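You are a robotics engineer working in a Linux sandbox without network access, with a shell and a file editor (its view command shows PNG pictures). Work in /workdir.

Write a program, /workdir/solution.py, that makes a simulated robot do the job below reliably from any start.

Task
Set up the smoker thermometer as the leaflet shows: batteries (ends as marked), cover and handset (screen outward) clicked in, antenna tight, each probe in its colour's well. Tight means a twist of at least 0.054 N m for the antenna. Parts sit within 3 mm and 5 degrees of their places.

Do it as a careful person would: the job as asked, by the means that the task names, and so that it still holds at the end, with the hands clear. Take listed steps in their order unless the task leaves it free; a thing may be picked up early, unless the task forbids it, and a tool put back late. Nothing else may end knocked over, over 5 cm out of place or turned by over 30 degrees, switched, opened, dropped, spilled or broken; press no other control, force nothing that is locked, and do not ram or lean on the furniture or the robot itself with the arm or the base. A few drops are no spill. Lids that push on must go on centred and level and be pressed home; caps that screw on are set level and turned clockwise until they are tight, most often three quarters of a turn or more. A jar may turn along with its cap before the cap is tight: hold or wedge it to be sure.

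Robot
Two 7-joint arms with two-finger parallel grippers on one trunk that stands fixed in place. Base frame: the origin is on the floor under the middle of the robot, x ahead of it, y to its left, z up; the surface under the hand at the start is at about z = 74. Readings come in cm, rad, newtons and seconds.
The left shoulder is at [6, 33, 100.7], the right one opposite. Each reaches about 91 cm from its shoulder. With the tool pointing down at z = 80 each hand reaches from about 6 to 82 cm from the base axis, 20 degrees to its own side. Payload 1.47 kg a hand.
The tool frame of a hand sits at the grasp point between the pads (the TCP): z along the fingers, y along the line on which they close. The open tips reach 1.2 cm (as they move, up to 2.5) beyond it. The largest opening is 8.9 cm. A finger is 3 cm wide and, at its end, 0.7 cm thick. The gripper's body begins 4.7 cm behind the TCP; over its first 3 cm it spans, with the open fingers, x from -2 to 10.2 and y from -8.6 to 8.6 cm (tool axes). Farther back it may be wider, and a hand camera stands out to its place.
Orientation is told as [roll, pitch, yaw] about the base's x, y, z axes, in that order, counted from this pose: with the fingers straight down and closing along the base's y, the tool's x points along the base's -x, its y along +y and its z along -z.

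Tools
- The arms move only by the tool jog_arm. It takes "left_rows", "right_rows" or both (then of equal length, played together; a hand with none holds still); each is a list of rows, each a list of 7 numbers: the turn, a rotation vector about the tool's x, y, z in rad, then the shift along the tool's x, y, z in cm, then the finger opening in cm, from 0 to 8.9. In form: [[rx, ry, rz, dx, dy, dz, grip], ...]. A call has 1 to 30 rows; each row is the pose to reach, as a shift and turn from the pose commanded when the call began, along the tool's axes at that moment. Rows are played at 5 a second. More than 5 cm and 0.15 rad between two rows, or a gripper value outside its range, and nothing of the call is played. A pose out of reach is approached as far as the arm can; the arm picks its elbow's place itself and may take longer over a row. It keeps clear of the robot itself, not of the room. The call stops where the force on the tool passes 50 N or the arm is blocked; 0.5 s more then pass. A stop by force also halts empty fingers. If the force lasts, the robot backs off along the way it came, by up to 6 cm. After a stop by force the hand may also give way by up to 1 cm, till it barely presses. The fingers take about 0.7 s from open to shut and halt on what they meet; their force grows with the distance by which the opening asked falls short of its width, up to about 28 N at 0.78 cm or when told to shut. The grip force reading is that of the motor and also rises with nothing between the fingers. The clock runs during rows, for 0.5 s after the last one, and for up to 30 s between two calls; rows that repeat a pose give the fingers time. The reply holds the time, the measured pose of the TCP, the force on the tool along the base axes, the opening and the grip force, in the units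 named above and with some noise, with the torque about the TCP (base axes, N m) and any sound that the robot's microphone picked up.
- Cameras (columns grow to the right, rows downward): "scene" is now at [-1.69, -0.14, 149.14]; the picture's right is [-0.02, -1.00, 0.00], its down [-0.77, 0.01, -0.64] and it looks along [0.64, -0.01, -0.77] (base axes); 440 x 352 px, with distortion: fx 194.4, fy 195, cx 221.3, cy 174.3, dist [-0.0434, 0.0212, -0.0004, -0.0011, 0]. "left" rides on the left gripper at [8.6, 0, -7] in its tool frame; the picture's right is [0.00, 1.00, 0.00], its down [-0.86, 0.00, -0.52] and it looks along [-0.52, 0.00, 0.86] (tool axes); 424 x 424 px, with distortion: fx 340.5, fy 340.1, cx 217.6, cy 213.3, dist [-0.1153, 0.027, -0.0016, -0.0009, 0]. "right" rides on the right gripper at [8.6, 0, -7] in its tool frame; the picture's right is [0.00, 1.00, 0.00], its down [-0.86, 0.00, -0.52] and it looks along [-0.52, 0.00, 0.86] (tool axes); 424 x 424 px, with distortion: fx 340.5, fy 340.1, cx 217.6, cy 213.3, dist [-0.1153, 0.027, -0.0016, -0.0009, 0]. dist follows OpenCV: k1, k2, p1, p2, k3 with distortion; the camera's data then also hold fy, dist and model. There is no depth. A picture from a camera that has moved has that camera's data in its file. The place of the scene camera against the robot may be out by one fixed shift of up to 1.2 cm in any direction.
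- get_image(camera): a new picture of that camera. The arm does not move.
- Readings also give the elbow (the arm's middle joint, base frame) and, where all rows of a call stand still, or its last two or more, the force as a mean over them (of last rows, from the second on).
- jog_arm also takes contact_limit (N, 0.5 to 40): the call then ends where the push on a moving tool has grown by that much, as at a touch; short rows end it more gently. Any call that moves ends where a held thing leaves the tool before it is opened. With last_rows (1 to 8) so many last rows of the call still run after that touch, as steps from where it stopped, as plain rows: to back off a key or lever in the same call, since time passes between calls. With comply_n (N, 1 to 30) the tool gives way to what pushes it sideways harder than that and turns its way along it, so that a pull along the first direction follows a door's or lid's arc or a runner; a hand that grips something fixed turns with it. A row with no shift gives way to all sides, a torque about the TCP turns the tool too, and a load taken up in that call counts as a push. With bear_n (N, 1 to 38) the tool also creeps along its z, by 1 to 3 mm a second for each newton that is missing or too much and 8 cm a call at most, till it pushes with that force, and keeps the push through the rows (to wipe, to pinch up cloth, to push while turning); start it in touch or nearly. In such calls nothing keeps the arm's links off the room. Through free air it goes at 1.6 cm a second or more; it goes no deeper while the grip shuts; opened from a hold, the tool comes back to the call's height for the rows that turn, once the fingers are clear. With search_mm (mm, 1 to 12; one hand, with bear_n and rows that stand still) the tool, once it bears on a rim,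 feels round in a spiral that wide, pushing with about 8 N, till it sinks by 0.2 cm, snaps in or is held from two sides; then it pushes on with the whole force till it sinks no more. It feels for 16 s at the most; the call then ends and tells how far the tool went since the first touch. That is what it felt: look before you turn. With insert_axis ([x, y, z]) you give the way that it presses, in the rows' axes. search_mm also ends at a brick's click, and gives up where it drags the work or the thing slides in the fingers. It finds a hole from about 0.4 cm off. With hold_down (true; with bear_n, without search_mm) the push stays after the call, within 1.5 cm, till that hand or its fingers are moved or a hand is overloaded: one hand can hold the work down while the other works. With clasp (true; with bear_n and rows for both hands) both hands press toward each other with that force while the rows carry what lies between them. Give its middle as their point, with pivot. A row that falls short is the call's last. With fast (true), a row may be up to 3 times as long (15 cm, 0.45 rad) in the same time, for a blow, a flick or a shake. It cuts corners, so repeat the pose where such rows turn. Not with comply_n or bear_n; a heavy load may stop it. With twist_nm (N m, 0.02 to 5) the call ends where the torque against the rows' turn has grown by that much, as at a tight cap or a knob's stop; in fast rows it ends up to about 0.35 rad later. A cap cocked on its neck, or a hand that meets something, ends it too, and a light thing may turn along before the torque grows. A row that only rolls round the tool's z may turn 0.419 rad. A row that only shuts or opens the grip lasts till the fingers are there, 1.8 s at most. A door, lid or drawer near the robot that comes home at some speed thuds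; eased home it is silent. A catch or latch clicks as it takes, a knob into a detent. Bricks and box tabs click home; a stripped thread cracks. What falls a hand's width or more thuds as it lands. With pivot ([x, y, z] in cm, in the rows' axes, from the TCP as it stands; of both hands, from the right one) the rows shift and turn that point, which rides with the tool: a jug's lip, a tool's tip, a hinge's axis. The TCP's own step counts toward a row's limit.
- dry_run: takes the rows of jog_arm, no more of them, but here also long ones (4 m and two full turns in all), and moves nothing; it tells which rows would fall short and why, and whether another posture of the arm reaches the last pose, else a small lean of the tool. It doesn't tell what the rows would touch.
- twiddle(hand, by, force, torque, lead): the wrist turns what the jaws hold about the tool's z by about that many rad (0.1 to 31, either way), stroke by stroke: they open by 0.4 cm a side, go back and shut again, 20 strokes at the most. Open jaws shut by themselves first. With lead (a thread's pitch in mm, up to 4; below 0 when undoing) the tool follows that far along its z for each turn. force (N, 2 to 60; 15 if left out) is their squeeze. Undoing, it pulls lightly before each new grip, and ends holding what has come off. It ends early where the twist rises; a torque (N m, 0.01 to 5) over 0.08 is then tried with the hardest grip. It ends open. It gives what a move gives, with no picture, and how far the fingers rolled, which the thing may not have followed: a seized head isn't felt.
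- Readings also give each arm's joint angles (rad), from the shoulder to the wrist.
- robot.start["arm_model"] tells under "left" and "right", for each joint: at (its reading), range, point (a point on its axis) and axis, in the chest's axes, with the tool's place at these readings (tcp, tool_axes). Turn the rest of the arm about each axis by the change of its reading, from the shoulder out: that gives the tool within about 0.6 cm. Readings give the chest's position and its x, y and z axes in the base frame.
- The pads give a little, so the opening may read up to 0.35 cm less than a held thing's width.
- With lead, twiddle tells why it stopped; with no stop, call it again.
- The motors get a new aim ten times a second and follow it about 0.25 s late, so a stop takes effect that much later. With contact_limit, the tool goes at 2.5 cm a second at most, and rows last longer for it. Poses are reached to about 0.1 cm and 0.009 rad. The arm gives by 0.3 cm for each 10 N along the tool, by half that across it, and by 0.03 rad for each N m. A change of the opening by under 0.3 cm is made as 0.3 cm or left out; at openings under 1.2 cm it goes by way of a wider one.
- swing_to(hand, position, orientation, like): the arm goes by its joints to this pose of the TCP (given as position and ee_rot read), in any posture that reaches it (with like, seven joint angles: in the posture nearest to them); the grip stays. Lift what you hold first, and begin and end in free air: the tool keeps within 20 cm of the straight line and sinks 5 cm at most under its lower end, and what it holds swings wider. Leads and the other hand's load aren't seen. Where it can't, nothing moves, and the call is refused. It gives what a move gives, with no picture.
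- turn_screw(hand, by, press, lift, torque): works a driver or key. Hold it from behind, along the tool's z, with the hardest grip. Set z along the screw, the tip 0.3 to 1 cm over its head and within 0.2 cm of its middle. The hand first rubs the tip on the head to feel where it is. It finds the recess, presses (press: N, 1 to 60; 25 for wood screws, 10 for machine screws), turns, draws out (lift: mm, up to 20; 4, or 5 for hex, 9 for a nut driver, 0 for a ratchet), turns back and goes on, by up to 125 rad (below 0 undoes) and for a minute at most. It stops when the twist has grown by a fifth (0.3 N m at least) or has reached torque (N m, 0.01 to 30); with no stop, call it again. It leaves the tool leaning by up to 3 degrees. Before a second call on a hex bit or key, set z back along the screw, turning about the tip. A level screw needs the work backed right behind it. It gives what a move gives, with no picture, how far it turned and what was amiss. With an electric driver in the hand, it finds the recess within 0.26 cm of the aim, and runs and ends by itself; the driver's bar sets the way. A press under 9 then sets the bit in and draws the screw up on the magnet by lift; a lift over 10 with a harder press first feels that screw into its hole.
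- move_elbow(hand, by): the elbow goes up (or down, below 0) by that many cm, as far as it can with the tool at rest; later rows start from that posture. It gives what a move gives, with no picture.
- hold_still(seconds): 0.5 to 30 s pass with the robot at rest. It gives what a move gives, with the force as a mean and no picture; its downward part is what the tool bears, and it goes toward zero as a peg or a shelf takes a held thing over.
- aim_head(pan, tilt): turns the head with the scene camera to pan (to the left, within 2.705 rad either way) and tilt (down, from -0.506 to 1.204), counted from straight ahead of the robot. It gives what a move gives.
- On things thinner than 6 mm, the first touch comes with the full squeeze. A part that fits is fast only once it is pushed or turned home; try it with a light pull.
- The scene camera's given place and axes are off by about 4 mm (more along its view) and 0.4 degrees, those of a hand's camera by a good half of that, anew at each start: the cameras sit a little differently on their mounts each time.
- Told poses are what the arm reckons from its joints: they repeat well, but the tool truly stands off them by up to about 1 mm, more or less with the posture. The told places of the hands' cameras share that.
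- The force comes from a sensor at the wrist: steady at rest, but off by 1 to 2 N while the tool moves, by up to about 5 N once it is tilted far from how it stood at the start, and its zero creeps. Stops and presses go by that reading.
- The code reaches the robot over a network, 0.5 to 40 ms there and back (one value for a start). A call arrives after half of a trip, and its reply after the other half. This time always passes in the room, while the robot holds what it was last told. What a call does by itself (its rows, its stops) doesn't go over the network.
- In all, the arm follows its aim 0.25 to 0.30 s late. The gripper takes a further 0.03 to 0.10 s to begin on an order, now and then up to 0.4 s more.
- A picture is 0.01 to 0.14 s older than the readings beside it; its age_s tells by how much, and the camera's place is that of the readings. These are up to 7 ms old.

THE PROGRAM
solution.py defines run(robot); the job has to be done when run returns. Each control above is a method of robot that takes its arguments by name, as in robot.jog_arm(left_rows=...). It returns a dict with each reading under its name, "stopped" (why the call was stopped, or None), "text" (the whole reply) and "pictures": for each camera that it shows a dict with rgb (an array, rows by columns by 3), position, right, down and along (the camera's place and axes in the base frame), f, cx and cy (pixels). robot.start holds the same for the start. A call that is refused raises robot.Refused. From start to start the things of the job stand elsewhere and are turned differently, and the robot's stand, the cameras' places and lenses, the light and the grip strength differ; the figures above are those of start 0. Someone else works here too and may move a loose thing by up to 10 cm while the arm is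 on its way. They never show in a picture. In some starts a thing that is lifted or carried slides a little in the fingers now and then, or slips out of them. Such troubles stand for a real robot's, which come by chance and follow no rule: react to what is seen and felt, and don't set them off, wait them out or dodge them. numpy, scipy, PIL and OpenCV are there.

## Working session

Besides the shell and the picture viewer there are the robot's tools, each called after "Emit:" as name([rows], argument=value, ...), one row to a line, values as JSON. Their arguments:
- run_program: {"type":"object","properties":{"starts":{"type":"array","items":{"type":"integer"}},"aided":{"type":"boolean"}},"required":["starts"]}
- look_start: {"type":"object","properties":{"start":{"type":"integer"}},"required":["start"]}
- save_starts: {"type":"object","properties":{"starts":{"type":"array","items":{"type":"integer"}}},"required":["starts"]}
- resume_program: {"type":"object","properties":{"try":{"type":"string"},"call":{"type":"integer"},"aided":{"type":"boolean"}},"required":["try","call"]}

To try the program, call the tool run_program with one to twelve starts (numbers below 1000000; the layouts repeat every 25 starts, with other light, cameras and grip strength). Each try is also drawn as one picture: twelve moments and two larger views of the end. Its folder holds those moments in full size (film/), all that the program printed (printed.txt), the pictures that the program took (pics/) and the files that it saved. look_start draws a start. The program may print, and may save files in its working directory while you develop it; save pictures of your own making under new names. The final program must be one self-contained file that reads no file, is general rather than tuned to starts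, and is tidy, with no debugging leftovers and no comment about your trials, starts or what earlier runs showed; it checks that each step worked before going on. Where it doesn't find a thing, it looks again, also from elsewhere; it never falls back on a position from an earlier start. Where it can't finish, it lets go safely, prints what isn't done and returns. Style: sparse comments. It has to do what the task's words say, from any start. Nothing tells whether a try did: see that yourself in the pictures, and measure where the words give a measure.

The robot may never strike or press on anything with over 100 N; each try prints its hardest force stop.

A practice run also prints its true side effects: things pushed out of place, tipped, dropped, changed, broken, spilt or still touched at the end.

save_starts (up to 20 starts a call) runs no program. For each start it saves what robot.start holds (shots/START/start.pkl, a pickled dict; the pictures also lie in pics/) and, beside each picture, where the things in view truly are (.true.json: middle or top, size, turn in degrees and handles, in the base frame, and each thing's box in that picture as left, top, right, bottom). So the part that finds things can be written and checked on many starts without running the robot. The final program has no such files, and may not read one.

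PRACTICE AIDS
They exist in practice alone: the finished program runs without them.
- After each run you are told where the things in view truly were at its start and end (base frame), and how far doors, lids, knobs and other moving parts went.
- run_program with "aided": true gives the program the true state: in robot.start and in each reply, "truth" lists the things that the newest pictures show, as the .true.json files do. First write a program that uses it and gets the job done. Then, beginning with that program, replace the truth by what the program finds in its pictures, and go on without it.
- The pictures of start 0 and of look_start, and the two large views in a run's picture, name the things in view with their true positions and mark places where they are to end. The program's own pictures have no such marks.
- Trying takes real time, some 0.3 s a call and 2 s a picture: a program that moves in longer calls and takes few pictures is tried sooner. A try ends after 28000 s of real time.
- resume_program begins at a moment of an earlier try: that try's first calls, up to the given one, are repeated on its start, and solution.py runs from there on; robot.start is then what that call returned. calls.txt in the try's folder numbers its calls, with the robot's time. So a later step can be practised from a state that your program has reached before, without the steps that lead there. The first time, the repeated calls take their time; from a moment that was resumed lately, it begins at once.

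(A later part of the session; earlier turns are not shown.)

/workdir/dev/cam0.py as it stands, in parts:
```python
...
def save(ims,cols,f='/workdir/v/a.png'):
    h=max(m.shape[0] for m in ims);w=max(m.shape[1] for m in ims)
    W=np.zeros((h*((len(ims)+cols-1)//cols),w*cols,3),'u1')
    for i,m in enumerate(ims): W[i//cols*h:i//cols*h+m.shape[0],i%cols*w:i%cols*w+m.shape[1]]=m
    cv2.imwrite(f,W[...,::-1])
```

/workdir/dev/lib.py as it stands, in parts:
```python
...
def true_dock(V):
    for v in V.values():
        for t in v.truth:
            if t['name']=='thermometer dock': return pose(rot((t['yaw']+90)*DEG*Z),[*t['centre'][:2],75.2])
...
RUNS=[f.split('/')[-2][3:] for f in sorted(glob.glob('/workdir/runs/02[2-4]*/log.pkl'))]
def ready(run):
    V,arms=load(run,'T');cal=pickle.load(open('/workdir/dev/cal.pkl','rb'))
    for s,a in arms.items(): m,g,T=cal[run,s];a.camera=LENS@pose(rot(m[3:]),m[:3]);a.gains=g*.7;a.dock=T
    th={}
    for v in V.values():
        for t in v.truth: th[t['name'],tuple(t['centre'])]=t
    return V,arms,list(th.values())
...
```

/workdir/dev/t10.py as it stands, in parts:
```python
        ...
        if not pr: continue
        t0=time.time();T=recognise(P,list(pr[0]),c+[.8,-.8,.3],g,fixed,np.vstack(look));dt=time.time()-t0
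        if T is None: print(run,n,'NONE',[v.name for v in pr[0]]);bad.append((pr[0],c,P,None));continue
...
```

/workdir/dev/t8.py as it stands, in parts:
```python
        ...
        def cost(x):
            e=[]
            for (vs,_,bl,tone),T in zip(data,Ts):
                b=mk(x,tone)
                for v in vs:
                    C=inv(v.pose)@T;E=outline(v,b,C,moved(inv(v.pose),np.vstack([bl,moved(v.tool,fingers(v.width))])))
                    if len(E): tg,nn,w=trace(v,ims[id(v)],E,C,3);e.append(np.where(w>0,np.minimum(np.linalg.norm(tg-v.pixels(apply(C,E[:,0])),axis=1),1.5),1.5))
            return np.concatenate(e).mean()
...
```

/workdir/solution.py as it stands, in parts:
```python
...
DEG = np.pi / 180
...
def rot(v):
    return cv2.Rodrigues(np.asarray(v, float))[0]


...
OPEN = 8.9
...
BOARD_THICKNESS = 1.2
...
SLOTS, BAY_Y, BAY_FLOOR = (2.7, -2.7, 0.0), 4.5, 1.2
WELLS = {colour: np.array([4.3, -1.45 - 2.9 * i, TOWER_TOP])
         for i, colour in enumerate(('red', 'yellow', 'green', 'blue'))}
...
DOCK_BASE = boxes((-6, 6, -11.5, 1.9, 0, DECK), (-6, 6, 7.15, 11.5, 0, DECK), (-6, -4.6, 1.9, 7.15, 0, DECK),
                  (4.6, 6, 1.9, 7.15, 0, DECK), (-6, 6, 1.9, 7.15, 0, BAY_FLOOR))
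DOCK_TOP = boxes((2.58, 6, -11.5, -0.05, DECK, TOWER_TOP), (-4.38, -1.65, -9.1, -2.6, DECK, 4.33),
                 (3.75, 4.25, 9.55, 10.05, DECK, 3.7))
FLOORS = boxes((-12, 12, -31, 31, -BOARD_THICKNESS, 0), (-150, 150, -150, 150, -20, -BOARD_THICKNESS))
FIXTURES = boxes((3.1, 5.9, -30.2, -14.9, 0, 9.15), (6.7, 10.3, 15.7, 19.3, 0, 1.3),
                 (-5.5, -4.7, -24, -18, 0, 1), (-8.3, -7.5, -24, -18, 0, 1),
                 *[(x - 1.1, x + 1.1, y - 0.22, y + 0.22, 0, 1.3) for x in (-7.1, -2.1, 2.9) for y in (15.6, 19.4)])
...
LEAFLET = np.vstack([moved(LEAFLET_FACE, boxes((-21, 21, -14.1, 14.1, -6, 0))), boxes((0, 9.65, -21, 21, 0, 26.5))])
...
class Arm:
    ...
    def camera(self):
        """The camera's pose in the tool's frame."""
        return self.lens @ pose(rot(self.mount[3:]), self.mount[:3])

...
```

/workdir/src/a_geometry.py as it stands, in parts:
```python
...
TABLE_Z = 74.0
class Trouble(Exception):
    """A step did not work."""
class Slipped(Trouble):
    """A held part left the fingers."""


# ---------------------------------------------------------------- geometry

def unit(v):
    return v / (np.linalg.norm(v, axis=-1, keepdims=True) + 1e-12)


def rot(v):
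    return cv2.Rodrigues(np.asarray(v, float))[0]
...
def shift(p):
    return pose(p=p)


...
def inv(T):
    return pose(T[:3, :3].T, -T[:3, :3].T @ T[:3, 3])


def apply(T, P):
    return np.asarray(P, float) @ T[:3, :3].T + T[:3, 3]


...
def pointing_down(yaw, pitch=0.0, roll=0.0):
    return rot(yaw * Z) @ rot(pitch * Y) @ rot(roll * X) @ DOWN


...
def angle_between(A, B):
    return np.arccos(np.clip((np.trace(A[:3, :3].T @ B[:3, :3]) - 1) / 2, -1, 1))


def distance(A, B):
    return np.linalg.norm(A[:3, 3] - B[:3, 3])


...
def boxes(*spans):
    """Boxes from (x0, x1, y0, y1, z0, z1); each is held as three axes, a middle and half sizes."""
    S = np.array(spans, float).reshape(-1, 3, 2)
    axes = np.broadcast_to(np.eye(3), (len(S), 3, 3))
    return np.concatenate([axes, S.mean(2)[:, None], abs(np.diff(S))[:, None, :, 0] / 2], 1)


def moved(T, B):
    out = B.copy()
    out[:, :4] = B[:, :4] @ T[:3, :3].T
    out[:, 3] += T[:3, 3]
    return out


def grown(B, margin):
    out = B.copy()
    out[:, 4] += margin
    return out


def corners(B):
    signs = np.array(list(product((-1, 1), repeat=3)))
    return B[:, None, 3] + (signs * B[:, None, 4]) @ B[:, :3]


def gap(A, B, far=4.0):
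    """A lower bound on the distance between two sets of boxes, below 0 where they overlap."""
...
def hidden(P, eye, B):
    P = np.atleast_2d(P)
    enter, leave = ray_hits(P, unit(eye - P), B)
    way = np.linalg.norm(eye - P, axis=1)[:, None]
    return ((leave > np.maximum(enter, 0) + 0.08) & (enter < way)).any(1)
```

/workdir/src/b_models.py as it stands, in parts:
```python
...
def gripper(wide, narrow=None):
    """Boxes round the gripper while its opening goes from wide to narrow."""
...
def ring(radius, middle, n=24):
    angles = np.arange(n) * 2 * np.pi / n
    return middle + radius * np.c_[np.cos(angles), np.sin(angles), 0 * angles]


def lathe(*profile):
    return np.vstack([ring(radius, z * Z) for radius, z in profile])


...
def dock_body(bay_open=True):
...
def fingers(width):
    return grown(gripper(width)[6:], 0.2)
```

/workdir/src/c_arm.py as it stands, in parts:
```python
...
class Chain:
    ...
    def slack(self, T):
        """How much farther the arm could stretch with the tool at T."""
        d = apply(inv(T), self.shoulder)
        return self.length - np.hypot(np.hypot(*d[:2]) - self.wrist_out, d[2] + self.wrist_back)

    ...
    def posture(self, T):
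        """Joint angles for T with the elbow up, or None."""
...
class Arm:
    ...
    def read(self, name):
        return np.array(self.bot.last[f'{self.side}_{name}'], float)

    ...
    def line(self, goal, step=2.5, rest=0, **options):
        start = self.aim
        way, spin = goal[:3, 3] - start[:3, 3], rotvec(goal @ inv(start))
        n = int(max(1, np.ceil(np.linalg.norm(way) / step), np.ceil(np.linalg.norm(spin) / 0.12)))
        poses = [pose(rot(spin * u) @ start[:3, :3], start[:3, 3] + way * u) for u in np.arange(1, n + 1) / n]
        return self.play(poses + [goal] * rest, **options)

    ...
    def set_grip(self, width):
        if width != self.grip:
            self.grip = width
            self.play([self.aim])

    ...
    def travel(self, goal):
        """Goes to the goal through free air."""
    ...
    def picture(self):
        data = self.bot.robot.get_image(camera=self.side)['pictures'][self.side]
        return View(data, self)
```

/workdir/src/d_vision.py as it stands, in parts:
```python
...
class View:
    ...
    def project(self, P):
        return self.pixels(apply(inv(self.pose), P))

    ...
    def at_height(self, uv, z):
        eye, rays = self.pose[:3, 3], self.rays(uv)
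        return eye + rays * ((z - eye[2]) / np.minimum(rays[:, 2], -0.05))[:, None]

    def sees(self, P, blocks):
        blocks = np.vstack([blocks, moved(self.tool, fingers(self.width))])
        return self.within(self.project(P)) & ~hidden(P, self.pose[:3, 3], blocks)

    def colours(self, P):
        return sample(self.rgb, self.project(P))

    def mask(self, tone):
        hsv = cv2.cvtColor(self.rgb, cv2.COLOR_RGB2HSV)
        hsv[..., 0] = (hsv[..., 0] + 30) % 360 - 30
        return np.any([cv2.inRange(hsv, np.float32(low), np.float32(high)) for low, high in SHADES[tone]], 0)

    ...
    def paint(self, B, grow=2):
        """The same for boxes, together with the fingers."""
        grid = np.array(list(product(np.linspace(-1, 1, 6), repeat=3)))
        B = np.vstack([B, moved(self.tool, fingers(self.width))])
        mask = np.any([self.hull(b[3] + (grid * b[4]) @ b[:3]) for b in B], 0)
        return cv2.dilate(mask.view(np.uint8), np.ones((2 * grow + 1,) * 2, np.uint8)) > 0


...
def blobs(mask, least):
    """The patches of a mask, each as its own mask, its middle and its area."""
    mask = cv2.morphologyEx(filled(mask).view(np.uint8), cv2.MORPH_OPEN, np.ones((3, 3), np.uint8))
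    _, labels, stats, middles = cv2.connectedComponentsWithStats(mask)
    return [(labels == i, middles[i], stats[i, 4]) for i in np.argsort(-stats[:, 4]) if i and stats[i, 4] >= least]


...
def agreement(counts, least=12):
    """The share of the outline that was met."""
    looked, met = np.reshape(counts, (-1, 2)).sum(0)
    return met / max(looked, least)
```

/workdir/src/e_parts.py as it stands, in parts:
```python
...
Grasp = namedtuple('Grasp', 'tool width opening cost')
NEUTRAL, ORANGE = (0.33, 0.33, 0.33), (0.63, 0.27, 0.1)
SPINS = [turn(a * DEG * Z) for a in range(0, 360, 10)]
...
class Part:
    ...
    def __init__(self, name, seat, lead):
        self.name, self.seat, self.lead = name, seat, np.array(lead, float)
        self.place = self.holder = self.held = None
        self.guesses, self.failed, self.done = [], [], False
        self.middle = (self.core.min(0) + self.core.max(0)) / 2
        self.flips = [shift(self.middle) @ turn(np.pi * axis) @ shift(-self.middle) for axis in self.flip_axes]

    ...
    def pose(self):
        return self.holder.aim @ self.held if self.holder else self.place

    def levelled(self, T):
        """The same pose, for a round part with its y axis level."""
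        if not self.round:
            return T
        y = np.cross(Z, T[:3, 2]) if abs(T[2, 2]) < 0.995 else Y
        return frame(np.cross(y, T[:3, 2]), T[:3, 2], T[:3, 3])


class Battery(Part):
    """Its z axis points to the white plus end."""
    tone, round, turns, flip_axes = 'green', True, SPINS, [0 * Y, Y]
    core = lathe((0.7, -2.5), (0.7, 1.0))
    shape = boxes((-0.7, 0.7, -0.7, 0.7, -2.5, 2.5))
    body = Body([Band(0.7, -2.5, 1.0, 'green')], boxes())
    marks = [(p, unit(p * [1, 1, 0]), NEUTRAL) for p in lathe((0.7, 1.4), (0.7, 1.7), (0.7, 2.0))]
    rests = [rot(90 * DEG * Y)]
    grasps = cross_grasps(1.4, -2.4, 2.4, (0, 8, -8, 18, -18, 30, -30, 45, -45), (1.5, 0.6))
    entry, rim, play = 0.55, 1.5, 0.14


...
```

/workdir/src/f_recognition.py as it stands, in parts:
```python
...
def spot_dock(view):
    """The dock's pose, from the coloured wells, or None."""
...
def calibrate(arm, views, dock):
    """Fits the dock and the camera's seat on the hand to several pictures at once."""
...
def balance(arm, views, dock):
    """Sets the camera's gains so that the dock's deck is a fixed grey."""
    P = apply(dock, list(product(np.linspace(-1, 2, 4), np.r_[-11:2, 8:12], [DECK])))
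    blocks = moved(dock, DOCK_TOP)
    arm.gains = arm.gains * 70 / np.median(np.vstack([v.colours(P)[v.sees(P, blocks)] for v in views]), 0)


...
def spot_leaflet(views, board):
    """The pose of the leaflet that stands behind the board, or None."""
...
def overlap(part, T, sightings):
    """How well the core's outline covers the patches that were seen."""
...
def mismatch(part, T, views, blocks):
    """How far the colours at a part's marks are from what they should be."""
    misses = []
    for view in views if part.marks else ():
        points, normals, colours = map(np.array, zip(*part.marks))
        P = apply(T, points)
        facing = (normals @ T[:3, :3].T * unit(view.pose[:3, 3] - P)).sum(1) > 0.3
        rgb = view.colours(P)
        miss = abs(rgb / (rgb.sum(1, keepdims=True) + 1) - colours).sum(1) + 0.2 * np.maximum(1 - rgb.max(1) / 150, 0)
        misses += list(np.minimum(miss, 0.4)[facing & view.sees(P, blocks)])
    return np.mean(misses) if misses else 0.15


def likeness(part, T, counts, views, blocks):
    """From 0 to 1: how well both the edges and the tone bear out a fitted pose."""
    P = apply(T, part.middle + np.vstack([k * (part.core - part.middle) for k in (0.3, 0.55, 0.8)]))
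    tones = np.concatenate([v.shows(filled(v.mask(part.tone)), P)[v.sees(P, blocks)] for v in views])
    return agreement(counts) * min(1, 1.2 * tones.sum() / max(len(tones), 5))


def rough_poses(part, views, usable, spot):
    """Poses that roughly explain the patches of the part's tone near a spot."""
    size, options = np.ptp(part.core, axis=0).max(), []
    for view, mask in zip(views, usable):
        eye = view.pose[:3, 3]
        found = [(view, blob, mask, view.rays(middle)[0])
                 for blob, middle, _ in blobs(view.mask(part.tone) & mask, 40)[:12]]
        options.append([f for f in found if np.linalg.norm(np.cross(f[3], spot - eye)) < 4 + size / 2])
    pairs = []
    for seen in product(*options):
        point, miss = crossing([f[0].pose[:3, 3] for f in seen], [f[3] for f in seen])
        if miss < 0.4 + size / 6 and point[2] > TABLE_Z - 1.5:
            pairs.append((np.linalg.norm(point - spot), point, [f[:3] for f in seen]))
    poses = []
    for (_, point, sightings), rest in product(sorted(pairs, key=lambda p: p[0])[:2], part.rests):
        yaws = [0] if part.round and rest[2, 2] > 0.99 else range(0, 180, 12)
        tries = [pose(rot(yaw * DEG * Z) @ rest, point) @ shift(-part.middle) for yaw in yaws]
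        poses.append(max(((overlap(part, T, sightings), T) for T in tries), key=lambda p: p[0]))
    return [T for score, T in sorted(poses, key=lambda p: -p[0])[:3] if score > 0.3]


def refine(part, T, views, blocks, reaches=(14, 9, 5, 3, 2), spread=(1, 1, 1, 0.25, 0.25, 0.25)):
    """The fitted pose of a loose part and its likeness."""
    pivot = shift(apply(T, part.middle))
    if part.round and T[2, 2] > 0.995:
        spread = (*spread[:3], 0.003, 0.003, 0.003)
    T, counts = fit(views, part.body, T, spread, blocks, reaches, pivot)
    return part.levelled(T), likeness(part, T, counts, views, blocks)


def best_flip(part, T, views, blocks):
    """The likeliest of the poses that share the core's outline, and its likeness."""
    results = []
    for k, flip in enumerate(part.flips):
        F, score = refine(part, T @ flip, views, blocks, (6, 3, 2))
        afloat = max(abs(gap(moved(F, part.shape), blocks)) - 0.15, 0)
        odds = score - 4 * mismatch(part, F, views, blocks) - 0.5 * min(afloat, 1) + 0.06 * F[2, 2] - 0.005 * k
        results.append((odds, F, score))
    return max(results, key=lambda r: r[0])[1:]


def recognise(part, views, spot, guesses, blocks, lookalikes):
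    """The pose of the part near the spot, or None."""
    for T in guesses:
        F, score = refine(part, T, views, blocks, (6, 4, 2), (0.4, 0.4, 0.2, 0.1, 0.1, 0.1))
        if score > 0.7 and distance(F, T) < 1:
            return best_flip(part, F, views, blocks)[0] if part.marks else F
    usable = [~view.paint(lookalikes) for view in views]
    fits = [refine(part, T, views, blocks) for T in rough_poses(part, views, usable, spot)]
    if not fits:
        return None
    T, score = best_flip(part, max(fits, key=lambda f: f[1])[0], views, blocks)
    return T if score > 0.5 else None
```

View /workdir/v/a.png

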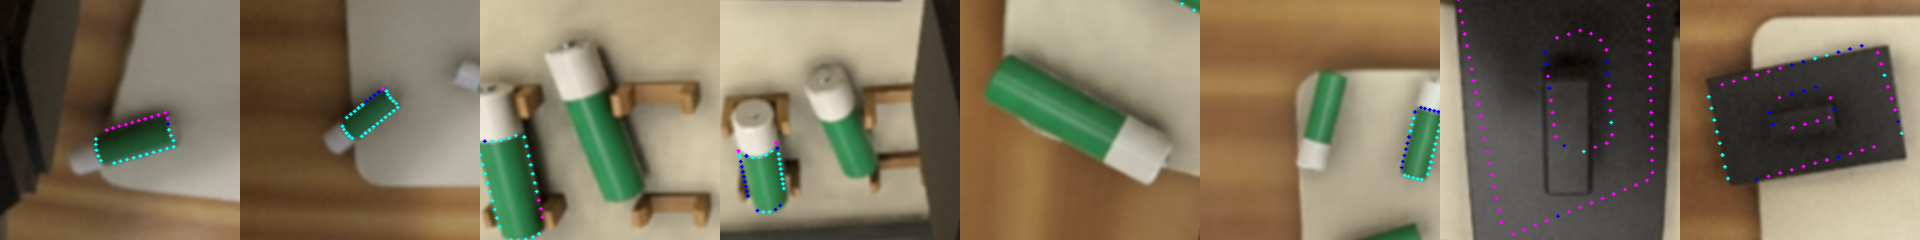

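```bash
cd /workdir && python - <<'E'
p='src/f_recognition.py';s=open(p).read()
s=s.replace("""        miss = abs(rgb / (rgb.sum(1, keepdims=True) + 1) - colours).sum(1) + 0.2 * np.maximum(1 - rgb.max(1) / 150, 0)
""","""        dimness = 1 - rgb.max(1) / (1.2 * view.colours(apply(T, [part.middle])).max() + 1)
        miss = abs(rgb / (rgb.sum(1, keepdims=True) + 1) - colours).sum(1) + 0.3 * np.maximum(dimness, 0)
""")
open(p,'w').write(s)
p='src/e_parts.py';s=open(p).read()
s=s.replace("NEUTRAL, ORANGE = (0.33, 0.33, 0.33)","NEUTRAL, ORANGE = (0.3, 0.33, 0.37)")
open(p,'w').write(s)
E
cat > dev/t11.py <<'E'
from lib import *
import numpy as np
# margins of the battery flip test, per single view
for body in (Battery.body,Body([Band(.7,-2.5,1,'green'),Band(.7,1,2.45,'any')],boxes())):
  Battery.body=body;M=[];ER=[]
  for run in RUNS:
    V,arms,th=ready(run);D=true_dock(V);fixed=moved(D,np.vstack([DOCK_BASE,DOCK_TOP,grown(FIXTURES,-.1),FLOORS]))
    for t in th:
        if t['name']!='battery' or t['centre'][2] not in(75.9,76.3,74.7): continue
        P=Battery('b',np.eye(4),t['centre']);T=pose(rot(t['yaw']*DEG*Z)@rot(90*DEG*Y),t['centre'])
        for k,v in V.items():
            if isinstance(k,str) and np.linalg.norm(v.pose[:3,3]-t['centre'])<33 and v.sees(apply(T,lathe((.7,-4),(.7,2.5))+[-1,0,0]),fixed).all():
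                r=[]
                for f in P.flips:
                    F,sc=refine(P,T@f,[v],fixed,(5,3,2),(.3,.3,.03,.05,.05,.1));r.append((sc,mismatch(P,F,[v],fixed)))
                    if len(r)==1: ER.append(F[:2,3]-T[:2,3])
                M.append((r[0][0],r[0][0]-r[1][0],r[1][1]-r[0][1]))
  M=np.array(M);o=M[:,1]+4*M[:,2];print(len(M),np.percentile(M,[0,2,10,50],axis=0).T,np.sort(o)[:6],np.std(ER,0))
V,arms,th=ready('_start122');D=true_dock(V)
save([np.hstack([np.clip(v.rgb,0,255).astype('u1'),np.repeat(v.mask('dark')[...,None],3,2).astype('u1')*255]) for v in(V['cover'],V['left'])],2)
E
cd dev; python t11.py
```

```text
124 [[ 0.417  0.674  0.793  1.   ]
 [-0.033 -0.018  0.     0.   ]
 [ 0.003  0.012  0.02   0.107]] [0.01  0.018 0.047 0.048 0.048 0.048] [0.058 0.065]
124 [[0.583 0.708 0.805 0.933]
 [0.003 0.041 0.135 0.268]
 [0.011 0.014 0.021 0.108]] [0.175 0.19  0.218 0.232 0.242 0.261] [0.058 0.066]
```

View /workdir/v/a.png

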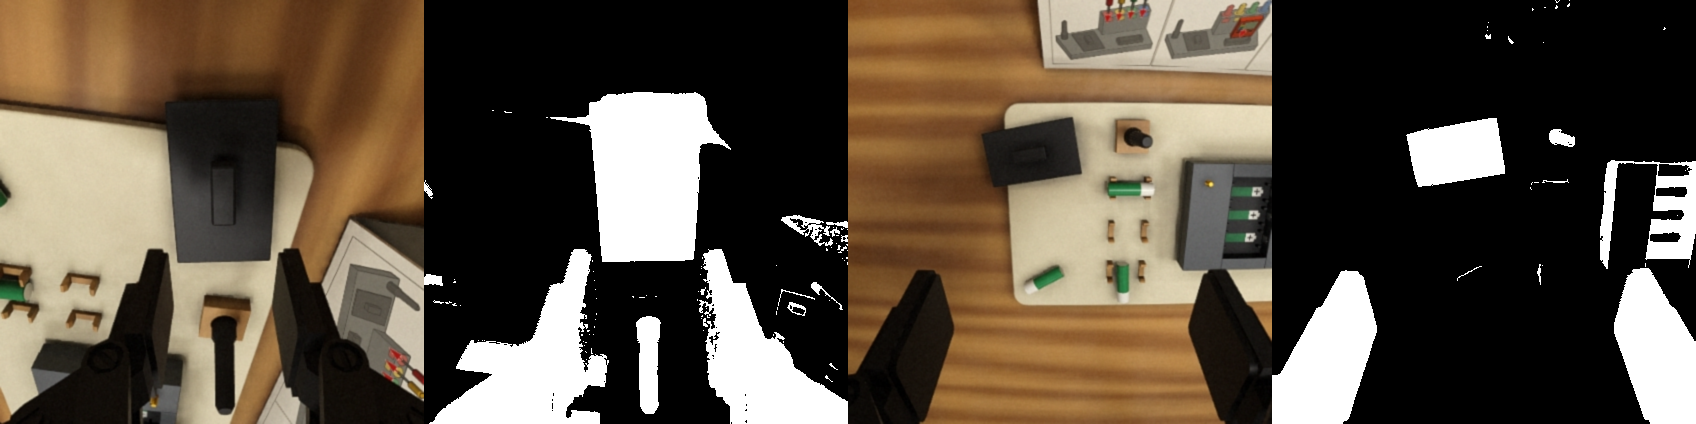

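```bash
cd /workdir && python - <<'E'
p='src/e_parts.py';s=open(p).read()
s=s.replace("body = Body([Band(0.7, -2.5, 1.0, 'green')], boxes())","body = Body([Band(0.7, -2.5, 1.0, 'green'), Band(0.7, 1.0, 2.45, 'any')], boxes())")
s=s.replace("self.guesses, self.failed, self.done = [], [], False","self.guesses, self.views, self.failed, self.done = [], [], [], False")
open(p,'w').write(s)
p='src/f_recognition.py';s=open(p).read()
a=s.index('    poses = []\n    for (_, point');
s=s[:a]+'''    poses = []
    for (_, point, sightings), rest in product(sorted(pairs, key=lambda p: p[0])[:2], part.rests):
        under = -((corners(part.shape) - part.middle) @ rest[2]).min()
        points = [point] + [np.mean([view.at_height(view.project(point), floor + under)[0] for view in views], 0)
                            for floor in (TABLE_Z, TABLE_Z + BOARD_THICKNESS)]
        yaws = [0] if part.round and rest[2, 2] > 0.99 else range(0, 180, 12)
        tries = [pose(rot(yaw * DEG * Z) @ rest, p) @ shift(-part.middle) for yaw in yaws for p in points]
        poses.append(max(((overlap(part, T, sightings), T) for T in tries), key=lambda p: p[0]))
    return [T for score, T in sorted(poses, key=lambda p: -p[0])[:4] if score > 0.3]


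def refine(part, T, views, blocks, reaches=(14, 9, 5, 3, 2), spread=(1, 1, 1, 0.25, 0.25, 0.25)):
    """The fitted pose of a loose part and its likeness."""
    pivot = shift(apply(T, part.middle))
    if part.round and T[2, 2] > 0.995:
        spread = (*spread[:3], 0.003, 0.003, 0.003)
    T, counts = fit(views, part.body, T, spread, blocks, reaches, pivot)
    return part.levelled(T), likeness(part, T, counts, views, blocks)


def best_flip(part, T, views, blocks, floors):
    """The likeliest of the poses that share the core's outline, and its likeness."""
    results = []
    for k, flip in enumerate(part.flips):
        F, score = refine(part, T @ flip, views, blocks, (6, 3, 2), (0.4, 0.4, 0.4, 0.1, 0.1, 0.1))
        afloat = np.clip(abs(gap(moved(F, part.shape), np.vstack([blocks, floors]))) - 0.15, 0, 1)
        odds = score - 4 * mismatch(part, F, views, blocks) - 0.5 * afloat + 0.06 * F[2, 2] - 0.01 * k
        results.append((odds, F, score))
    return max(results, key=lambda r: r[0])[1:]


def recognise(part, views, spot, guesses, blocks, floors, lookalikes):
    """The pose of the part near the spot, or None."""
    fits = [refine(part, T, views, blocks, (6, 4, 2), (0.4, 0.4, 0.2, 0.1, 0.1, 0.1)) for T in guesses]
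    fits = [(F, score) for (F, score), T in zip(fits, guesses) if score > 0.7 and distance(F, T) < 1]
    if fits and not part.marks:
        return max(fits, key=lambda f: f[1])[0]
    if not fits:
        usable = [~view.paint(lookalikes) for view in views]
        fits = [refine(part, T, views, blocks) for T in rough_poses(part, views, usable, spot)]
    if not fits:
        return None
    T, score = best_flip(part, max(fits, key=lambda f: f[1])[0], views, blocks, floors)
    return T if score > 0.52 and apply(T, corners(part.shape))[..., 2].min() > TABLE_Z - 0.7 else None
'''
open(p,'w').write(s)
p='dev/t10.py';s=open(p).read()
s=s.replace(",FLOORS])","])").replace("g,fixed,np.vstack(look)","g,fixed,moved(D,FLOORS),np.vstack(look)")
open(p,'w').write(s)
E
cd dev; python t10.py
cd ..; cat > src/g_world.py <<'E'


# ---------------------------------------------------------------- the room

class World:
    """The robot, what it knows of the room, and how it looks for things."""

    def __init__(self, robot):
        self.robot, self.last = robot, robot.start
        self.arms = [Arm(self, 'left'), Arm(self, 'right')]
        self.dock = self.board = None
        self.leaflet = boxes()
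        self.parts, self.views = [], []
        self.clicks, self.bay_open, self.sharing = 0, True, False

    def call(self, name, **arguments):
        self.last = getattr(self.robot, name)(**arguments)
        heard = ' '.join(line for line in self.last['text'].splitlines() if line.startswith('heard'))
        self.clicks += 'snap' in heard or 'click' in heard
        return self.last

    def other(self, arm):
        return self.arms[arm is self.arms[0]]

    @property
    def floors(self):
        return moved(self.board, FLOORS)

    def loose(self, *without):
        known = [p for p in self.parts if p.place is not None and not p.holder and p not in without]
        return np.vstack([boxes()] + [moved(p.place, p.shape) for p in known])

    def fixed(self):
        return np.vstack([moved(self.dock, np.vstack([DOCK_BASE, DOCK_TOP])), moved(self.board, FIXTURES),
                          self.leaflet])

    def solids(self, *without):
        return np.vstack([self.fixed(), self.loose(*without)])

    def obstacles(self, arm):
        if self.dock is None:
            return boxes((0, 150, -100, 100, 0, TABLE_Z + 16), (72, 150, -100, 100, 0, TABLE_Z + 28))
        other = self.other(arm)
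        unseen = [moved(self.board @ shift(p.lead), boxes((-3, 3, -8, 8, -12, 2.5)))
                  for p in self.parts if p.pose is None]
        return np.vstack([self.solids(), self.floors, other.solids(other.aim), *unseen])

    def make_room(self, arm):
        other = self.other(arm)
        if not self.sharing and distance(other.aim, other.home) > 1:
            self.sharing = True
            try:
                other.travel(other.home)
            finally:
                self.sharing = False

    def viewpoints(self, arm, point, way, marks, unlike):
        """Tool poses from which the point is seen from about that far, each with a cost."""
        blocks = boxes() if self.dock is None else self.solids()
        for yaw, pitch, farther in product(range(0, 360, 30), (-15, 0, 15, 30), (0, 6)):
            R = pointing_down(yaw * DEG, pitch * DEG)
            sight = R @ arm.camera[:3, :3] @ unit(np.array([0, -0.08, 1]))
            eye = point - (way + farther) * sight
            T = pose(R, eye - R @ arm.camera[:3, 3])
            if T[2, 3] > TABLE_Z + 16.5 and arm.chain.slack(T) > 1.5:
                alike = sum(max(0, np.arccos(0.75) - np.arccos(min(1, sight @ unit(point - v.pose[:3, 3]))))
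                            for v in unlike)
                covered = hidden(marks, eye, blocks).mean() if len(marks) else 0
                effort = distance(T, arm.aim) / 40 + angle_between(T, arm.aim) / 5
                yield 8 * alike + 6 * covered + farther / 8 + np.arccos(-sight[2]) + effort, arm, T

    def look(self, point, way, marks=(), unlike=(), arms=None):
        """A picture of the point that shows the marks, from another side than the views in unlike."""
        point = np.asarray(point, float)
        arms = arms or [arm for arm in self.arms if not arm.part]
        options = [o for arm in arms for o in self.viewpoints(arm, point, way, marks, unlike)]
        tries = 0
        for _, arm, T in sorted(options, key=lambda o: o[0]):
            self.make_room(arm)
            if gap(moved(T, gripper(OPEN)), self.obstacles(arm)) > 2.5 and arm.chain.posture(T) is not None:
                try:
                    arm.travel(T)
                except Trouble:
                    tries += 1
                    if tries < 6:
                        continue
                    break
                arm.set_grip(OPEN)
                self.views.append(arm.picture())
                return self.views[-1]
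        raise Trouble('found no place to look from')

    def views_of(self, point, way, marks, count, unlike=()):
        """Pictures of the marks from different sides, out of the recent ones where they will do."""
        chosen, blocks = [], self.solids()
        for view in sorted(self.views, key=lambda v: np.linalg.norm(v.pose[:3, 3] - point)):
            sight = unit(point - view.pose[:3, 3])
            if (len(chosen) < count and np.linalg.norm(point - view.pose[:3, 3]) < way + 9
                    and view.sees(marks, blocks).mean() > 0.9
                    and all(sight @ unit(point - v.pose[:3, 3]) < 0.85 for v in [*chosen, *unlike])):
                chosen.append(view)
        while len(chosen) < count:
            chosen.append(self.look(point, way, marks, [*chosen, *unlike]))
        return chosen

    def find_dock(self):
        spots = [(61, 0), (58, 18), (58, -18), (45, 0), (50, 35), (50, -35)]
        if self.dock is not None:
            spots.insert(0, self.dock[:2, 3])
        earlier = []
        for x, y in spots * 2:
            earlier.append(self.look((x, y, TABLE_Z + 2), 47, unlike=earlier[-len(spots):-len(spots) + 1]))
            dock = spot_dock(earlier[-1])
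            if dock is not None:
                self.set_dock(dock)
                return
        raise Trouble('the dock is nowhere to be seen')

    def set_dock(self, dock):
        for part in self.parts:
            if part.done:
                part.place = dock @ inv(self.dock) @ part.place
        self.dock = dock

    def refit_dock(self, view, *hiding):
        blocks = np.vstack([self.loose(), *hiding])
        dock, counts = fit([view], dock_body(self.bay_open), self.dock, (0.5, 0.5, 0.002, 0.001, 0.001, 0.03),
                           blocks, (14, 8, 4, 2, 2))
        if counts[0, 0] > 40 and agreement(counts) < 0.5:
            raise DockMoved('the dock is not where it was')
        self.set_dock(dock)

    def survey(self):
        """Finds the dock and the leaflet and tunes both cameras."""
        self.board = shift([0, 0, TABLE_Z + BOARD_THICKNESS])
        self.find_dock()
        self.board = self.dock
        self.leaflet = moved(self.board @ shift([24, 0, -BOARD_THICKNESS]), grown(LEAFLET, [0, 0, 0]))
        for arm in sorted(self.arms, key=lambda a: a is not self.views[-1].arm):
            views = [v for v in self.views[-1:] if v.arm is arm]
            middle = apply(self.dock, (0, 0, 3))
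            marks = apply(self.dock, [(x, 4.5, 1.3) for x in SLOTS] + [well + 0.1 * Z for well in WELLS.values()])
            for _ in range(3):
                views.append(self.look(middle, 28, marks, views[-2:], [arm]))
            self.set_dock(calibrate(arm, views, self.dock))
            balance(arm, views, self.dock)
            self.board = self.dock
        wide = self.look(apply(self.board, (12, 0, 0)), 47, apply(self.board, [(15, y, 0) for y in (-15, 0, 15)]))
        leaflet = spot_leaflet([wide], self.board)
        if leaflet is None:
            leaflet = spot_leaflet(self.views, self.board)
        if leaflet is not None:
            self.leaflet = moved(leaflet, LEAFLET)

    def lookalikes(self, part, dock_too):
        """Boxes round the known things that may be taken for the part."""
        others = [p for p in self.parts if p.tone != part.tone and not isinstance(p, Handset)]
        on_dock = np.vstack([DOCK_BASE, DOCK_TOP]) if dock_too else TOWER_MARKS
        return np.vstack([self.loose(part, *others), self.leaflet, moved(self.dock, on_dock)])

    def inspect(self, part, spot, guesses=()):
        """Looks closely at a spot; tells whether the part is there."""
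        marks = spot + ring(np.ptp(part.core, axis=0)[:2].max() / 2 + 1.2, 1.2 * Z, 8)
        views = self.views_of(spot, 27, marks, 2)
        on_dock = gap(moved(shift(spot), boxes((0, 0, 0, 0, -9, 0))), moved(self.dock, DOCK_BASE)) < 0
        part.place = recognise(part, views, spot, guesses, self.solids(part), self.floors,
                               self.lookalikes(part, part.tone == 'dark' and not on_dock))
        part.views = views
        return part.place is not None

    def leads(self, part, view, thorough):
        """The spots where a picture shows patches that may be the part."""
        sizes = np.sort(np.ptp(part.core, axis=0))
        mask = view.mask(part.tone) & ~view.paint(self.lookalikes(part, not thorough))
        spots = []
        for _, middle, area in blobs(mask, 20):
            spot = view.at_height(middle, self.board[2, 3] + 0.8)[0]
            area = area * (np.linalg.norm(spot - view.pose[:3, 3]) / view.focal[0]) ** 2 / (sizes[1] * sizes[2])
            if (0.1 if thorough else 0.25) < area < 2.6 and 24 < spot[0] < 92 and abs(spot[1]) < 66:
                spots.append(spot)
        return sorted(spots, key=lambda s: np.linalg.norm(s - apply(self.board, part.lead)))[:5]

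    def find(self, part):
        """Looks for a part where it should be, and then all over the table."""
        guesses = [self.board @ T for T in part.guesses] if part.place is None else [part.place]
        part.place, part.guesses = None, []
        if guesses and self.inspect(part, np.mean([apply(T, part.middle) for T in guesses], 0), guesses):
            return
        areas = sorted(AREAS, key=lambda area: np.linalg.norm(area - part.lead[:2]))
        earlier = {}
        for thorough in (False, True):
            tried = []
            for area in [tuple(part.lead[:2])] + areas:
                point = apply(self.board, (*area, 0))
                marks = point + ring(6, 3.5 * Z, 8)
                view = self.views_of(point, 40, marks, 1, earlier.get(area, []))[0]
                earlier[area] = [view]
                for spot in self.leads(part, view, thorough):
                    if all(np.linalg.norm(spot - s) > 2.5 for s in tried):
                        tried.append(spot)
                        if self.inspect(part, spot):
                            return
        raise Lost(f'the {part.name} is nowhere to be seen')
E
python - <<'E'
p='/workdir/src/a_geometry.py';s=open(p).read()
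s=s.replace('''    """A held part left the fingers."""
''','''    """A held part left the fingers."""


class DockMoved(Trouble):
    """The dock has to be looked for anew."""


class Lost(Trouble):
    """A part was looked for everywhere in vain."""
''')
open(p,'w').write(s)
E
```

```text
_start107 battery [ -3.095  -1.082   0.554 -13.011   0.151] [-0.999  0.     0.046] ['antenna', 'cover']
_start109 battery [   0.149   -1.495   -0.103 -179.781    0.11 ] [-1.     0.    -0.014] ['cover', 'c0']
probe 96 [-0.007  0.027  0.062  0.     0.092] [0.079 0.119 0.108 0.    0.095]
battery 66 [-0.02   0.016  0.006 -0.101  0.116] [0.107 0.122 0.131 1.096 0.148]
cover 16 [-0.017 -0.027  0.024  0.024  0.214] [0.086 0.133 0.097 0.62  0.234]
antenna 25 [-0.006  0.003 -0.002  0.     0.023] [0.071 0.088 0.065 0.    0.025]
handset 24 [-0.003  0.033 -0.041 -0.017  0.221] [0.103 0.108 0.119 0.516 0.257]
```

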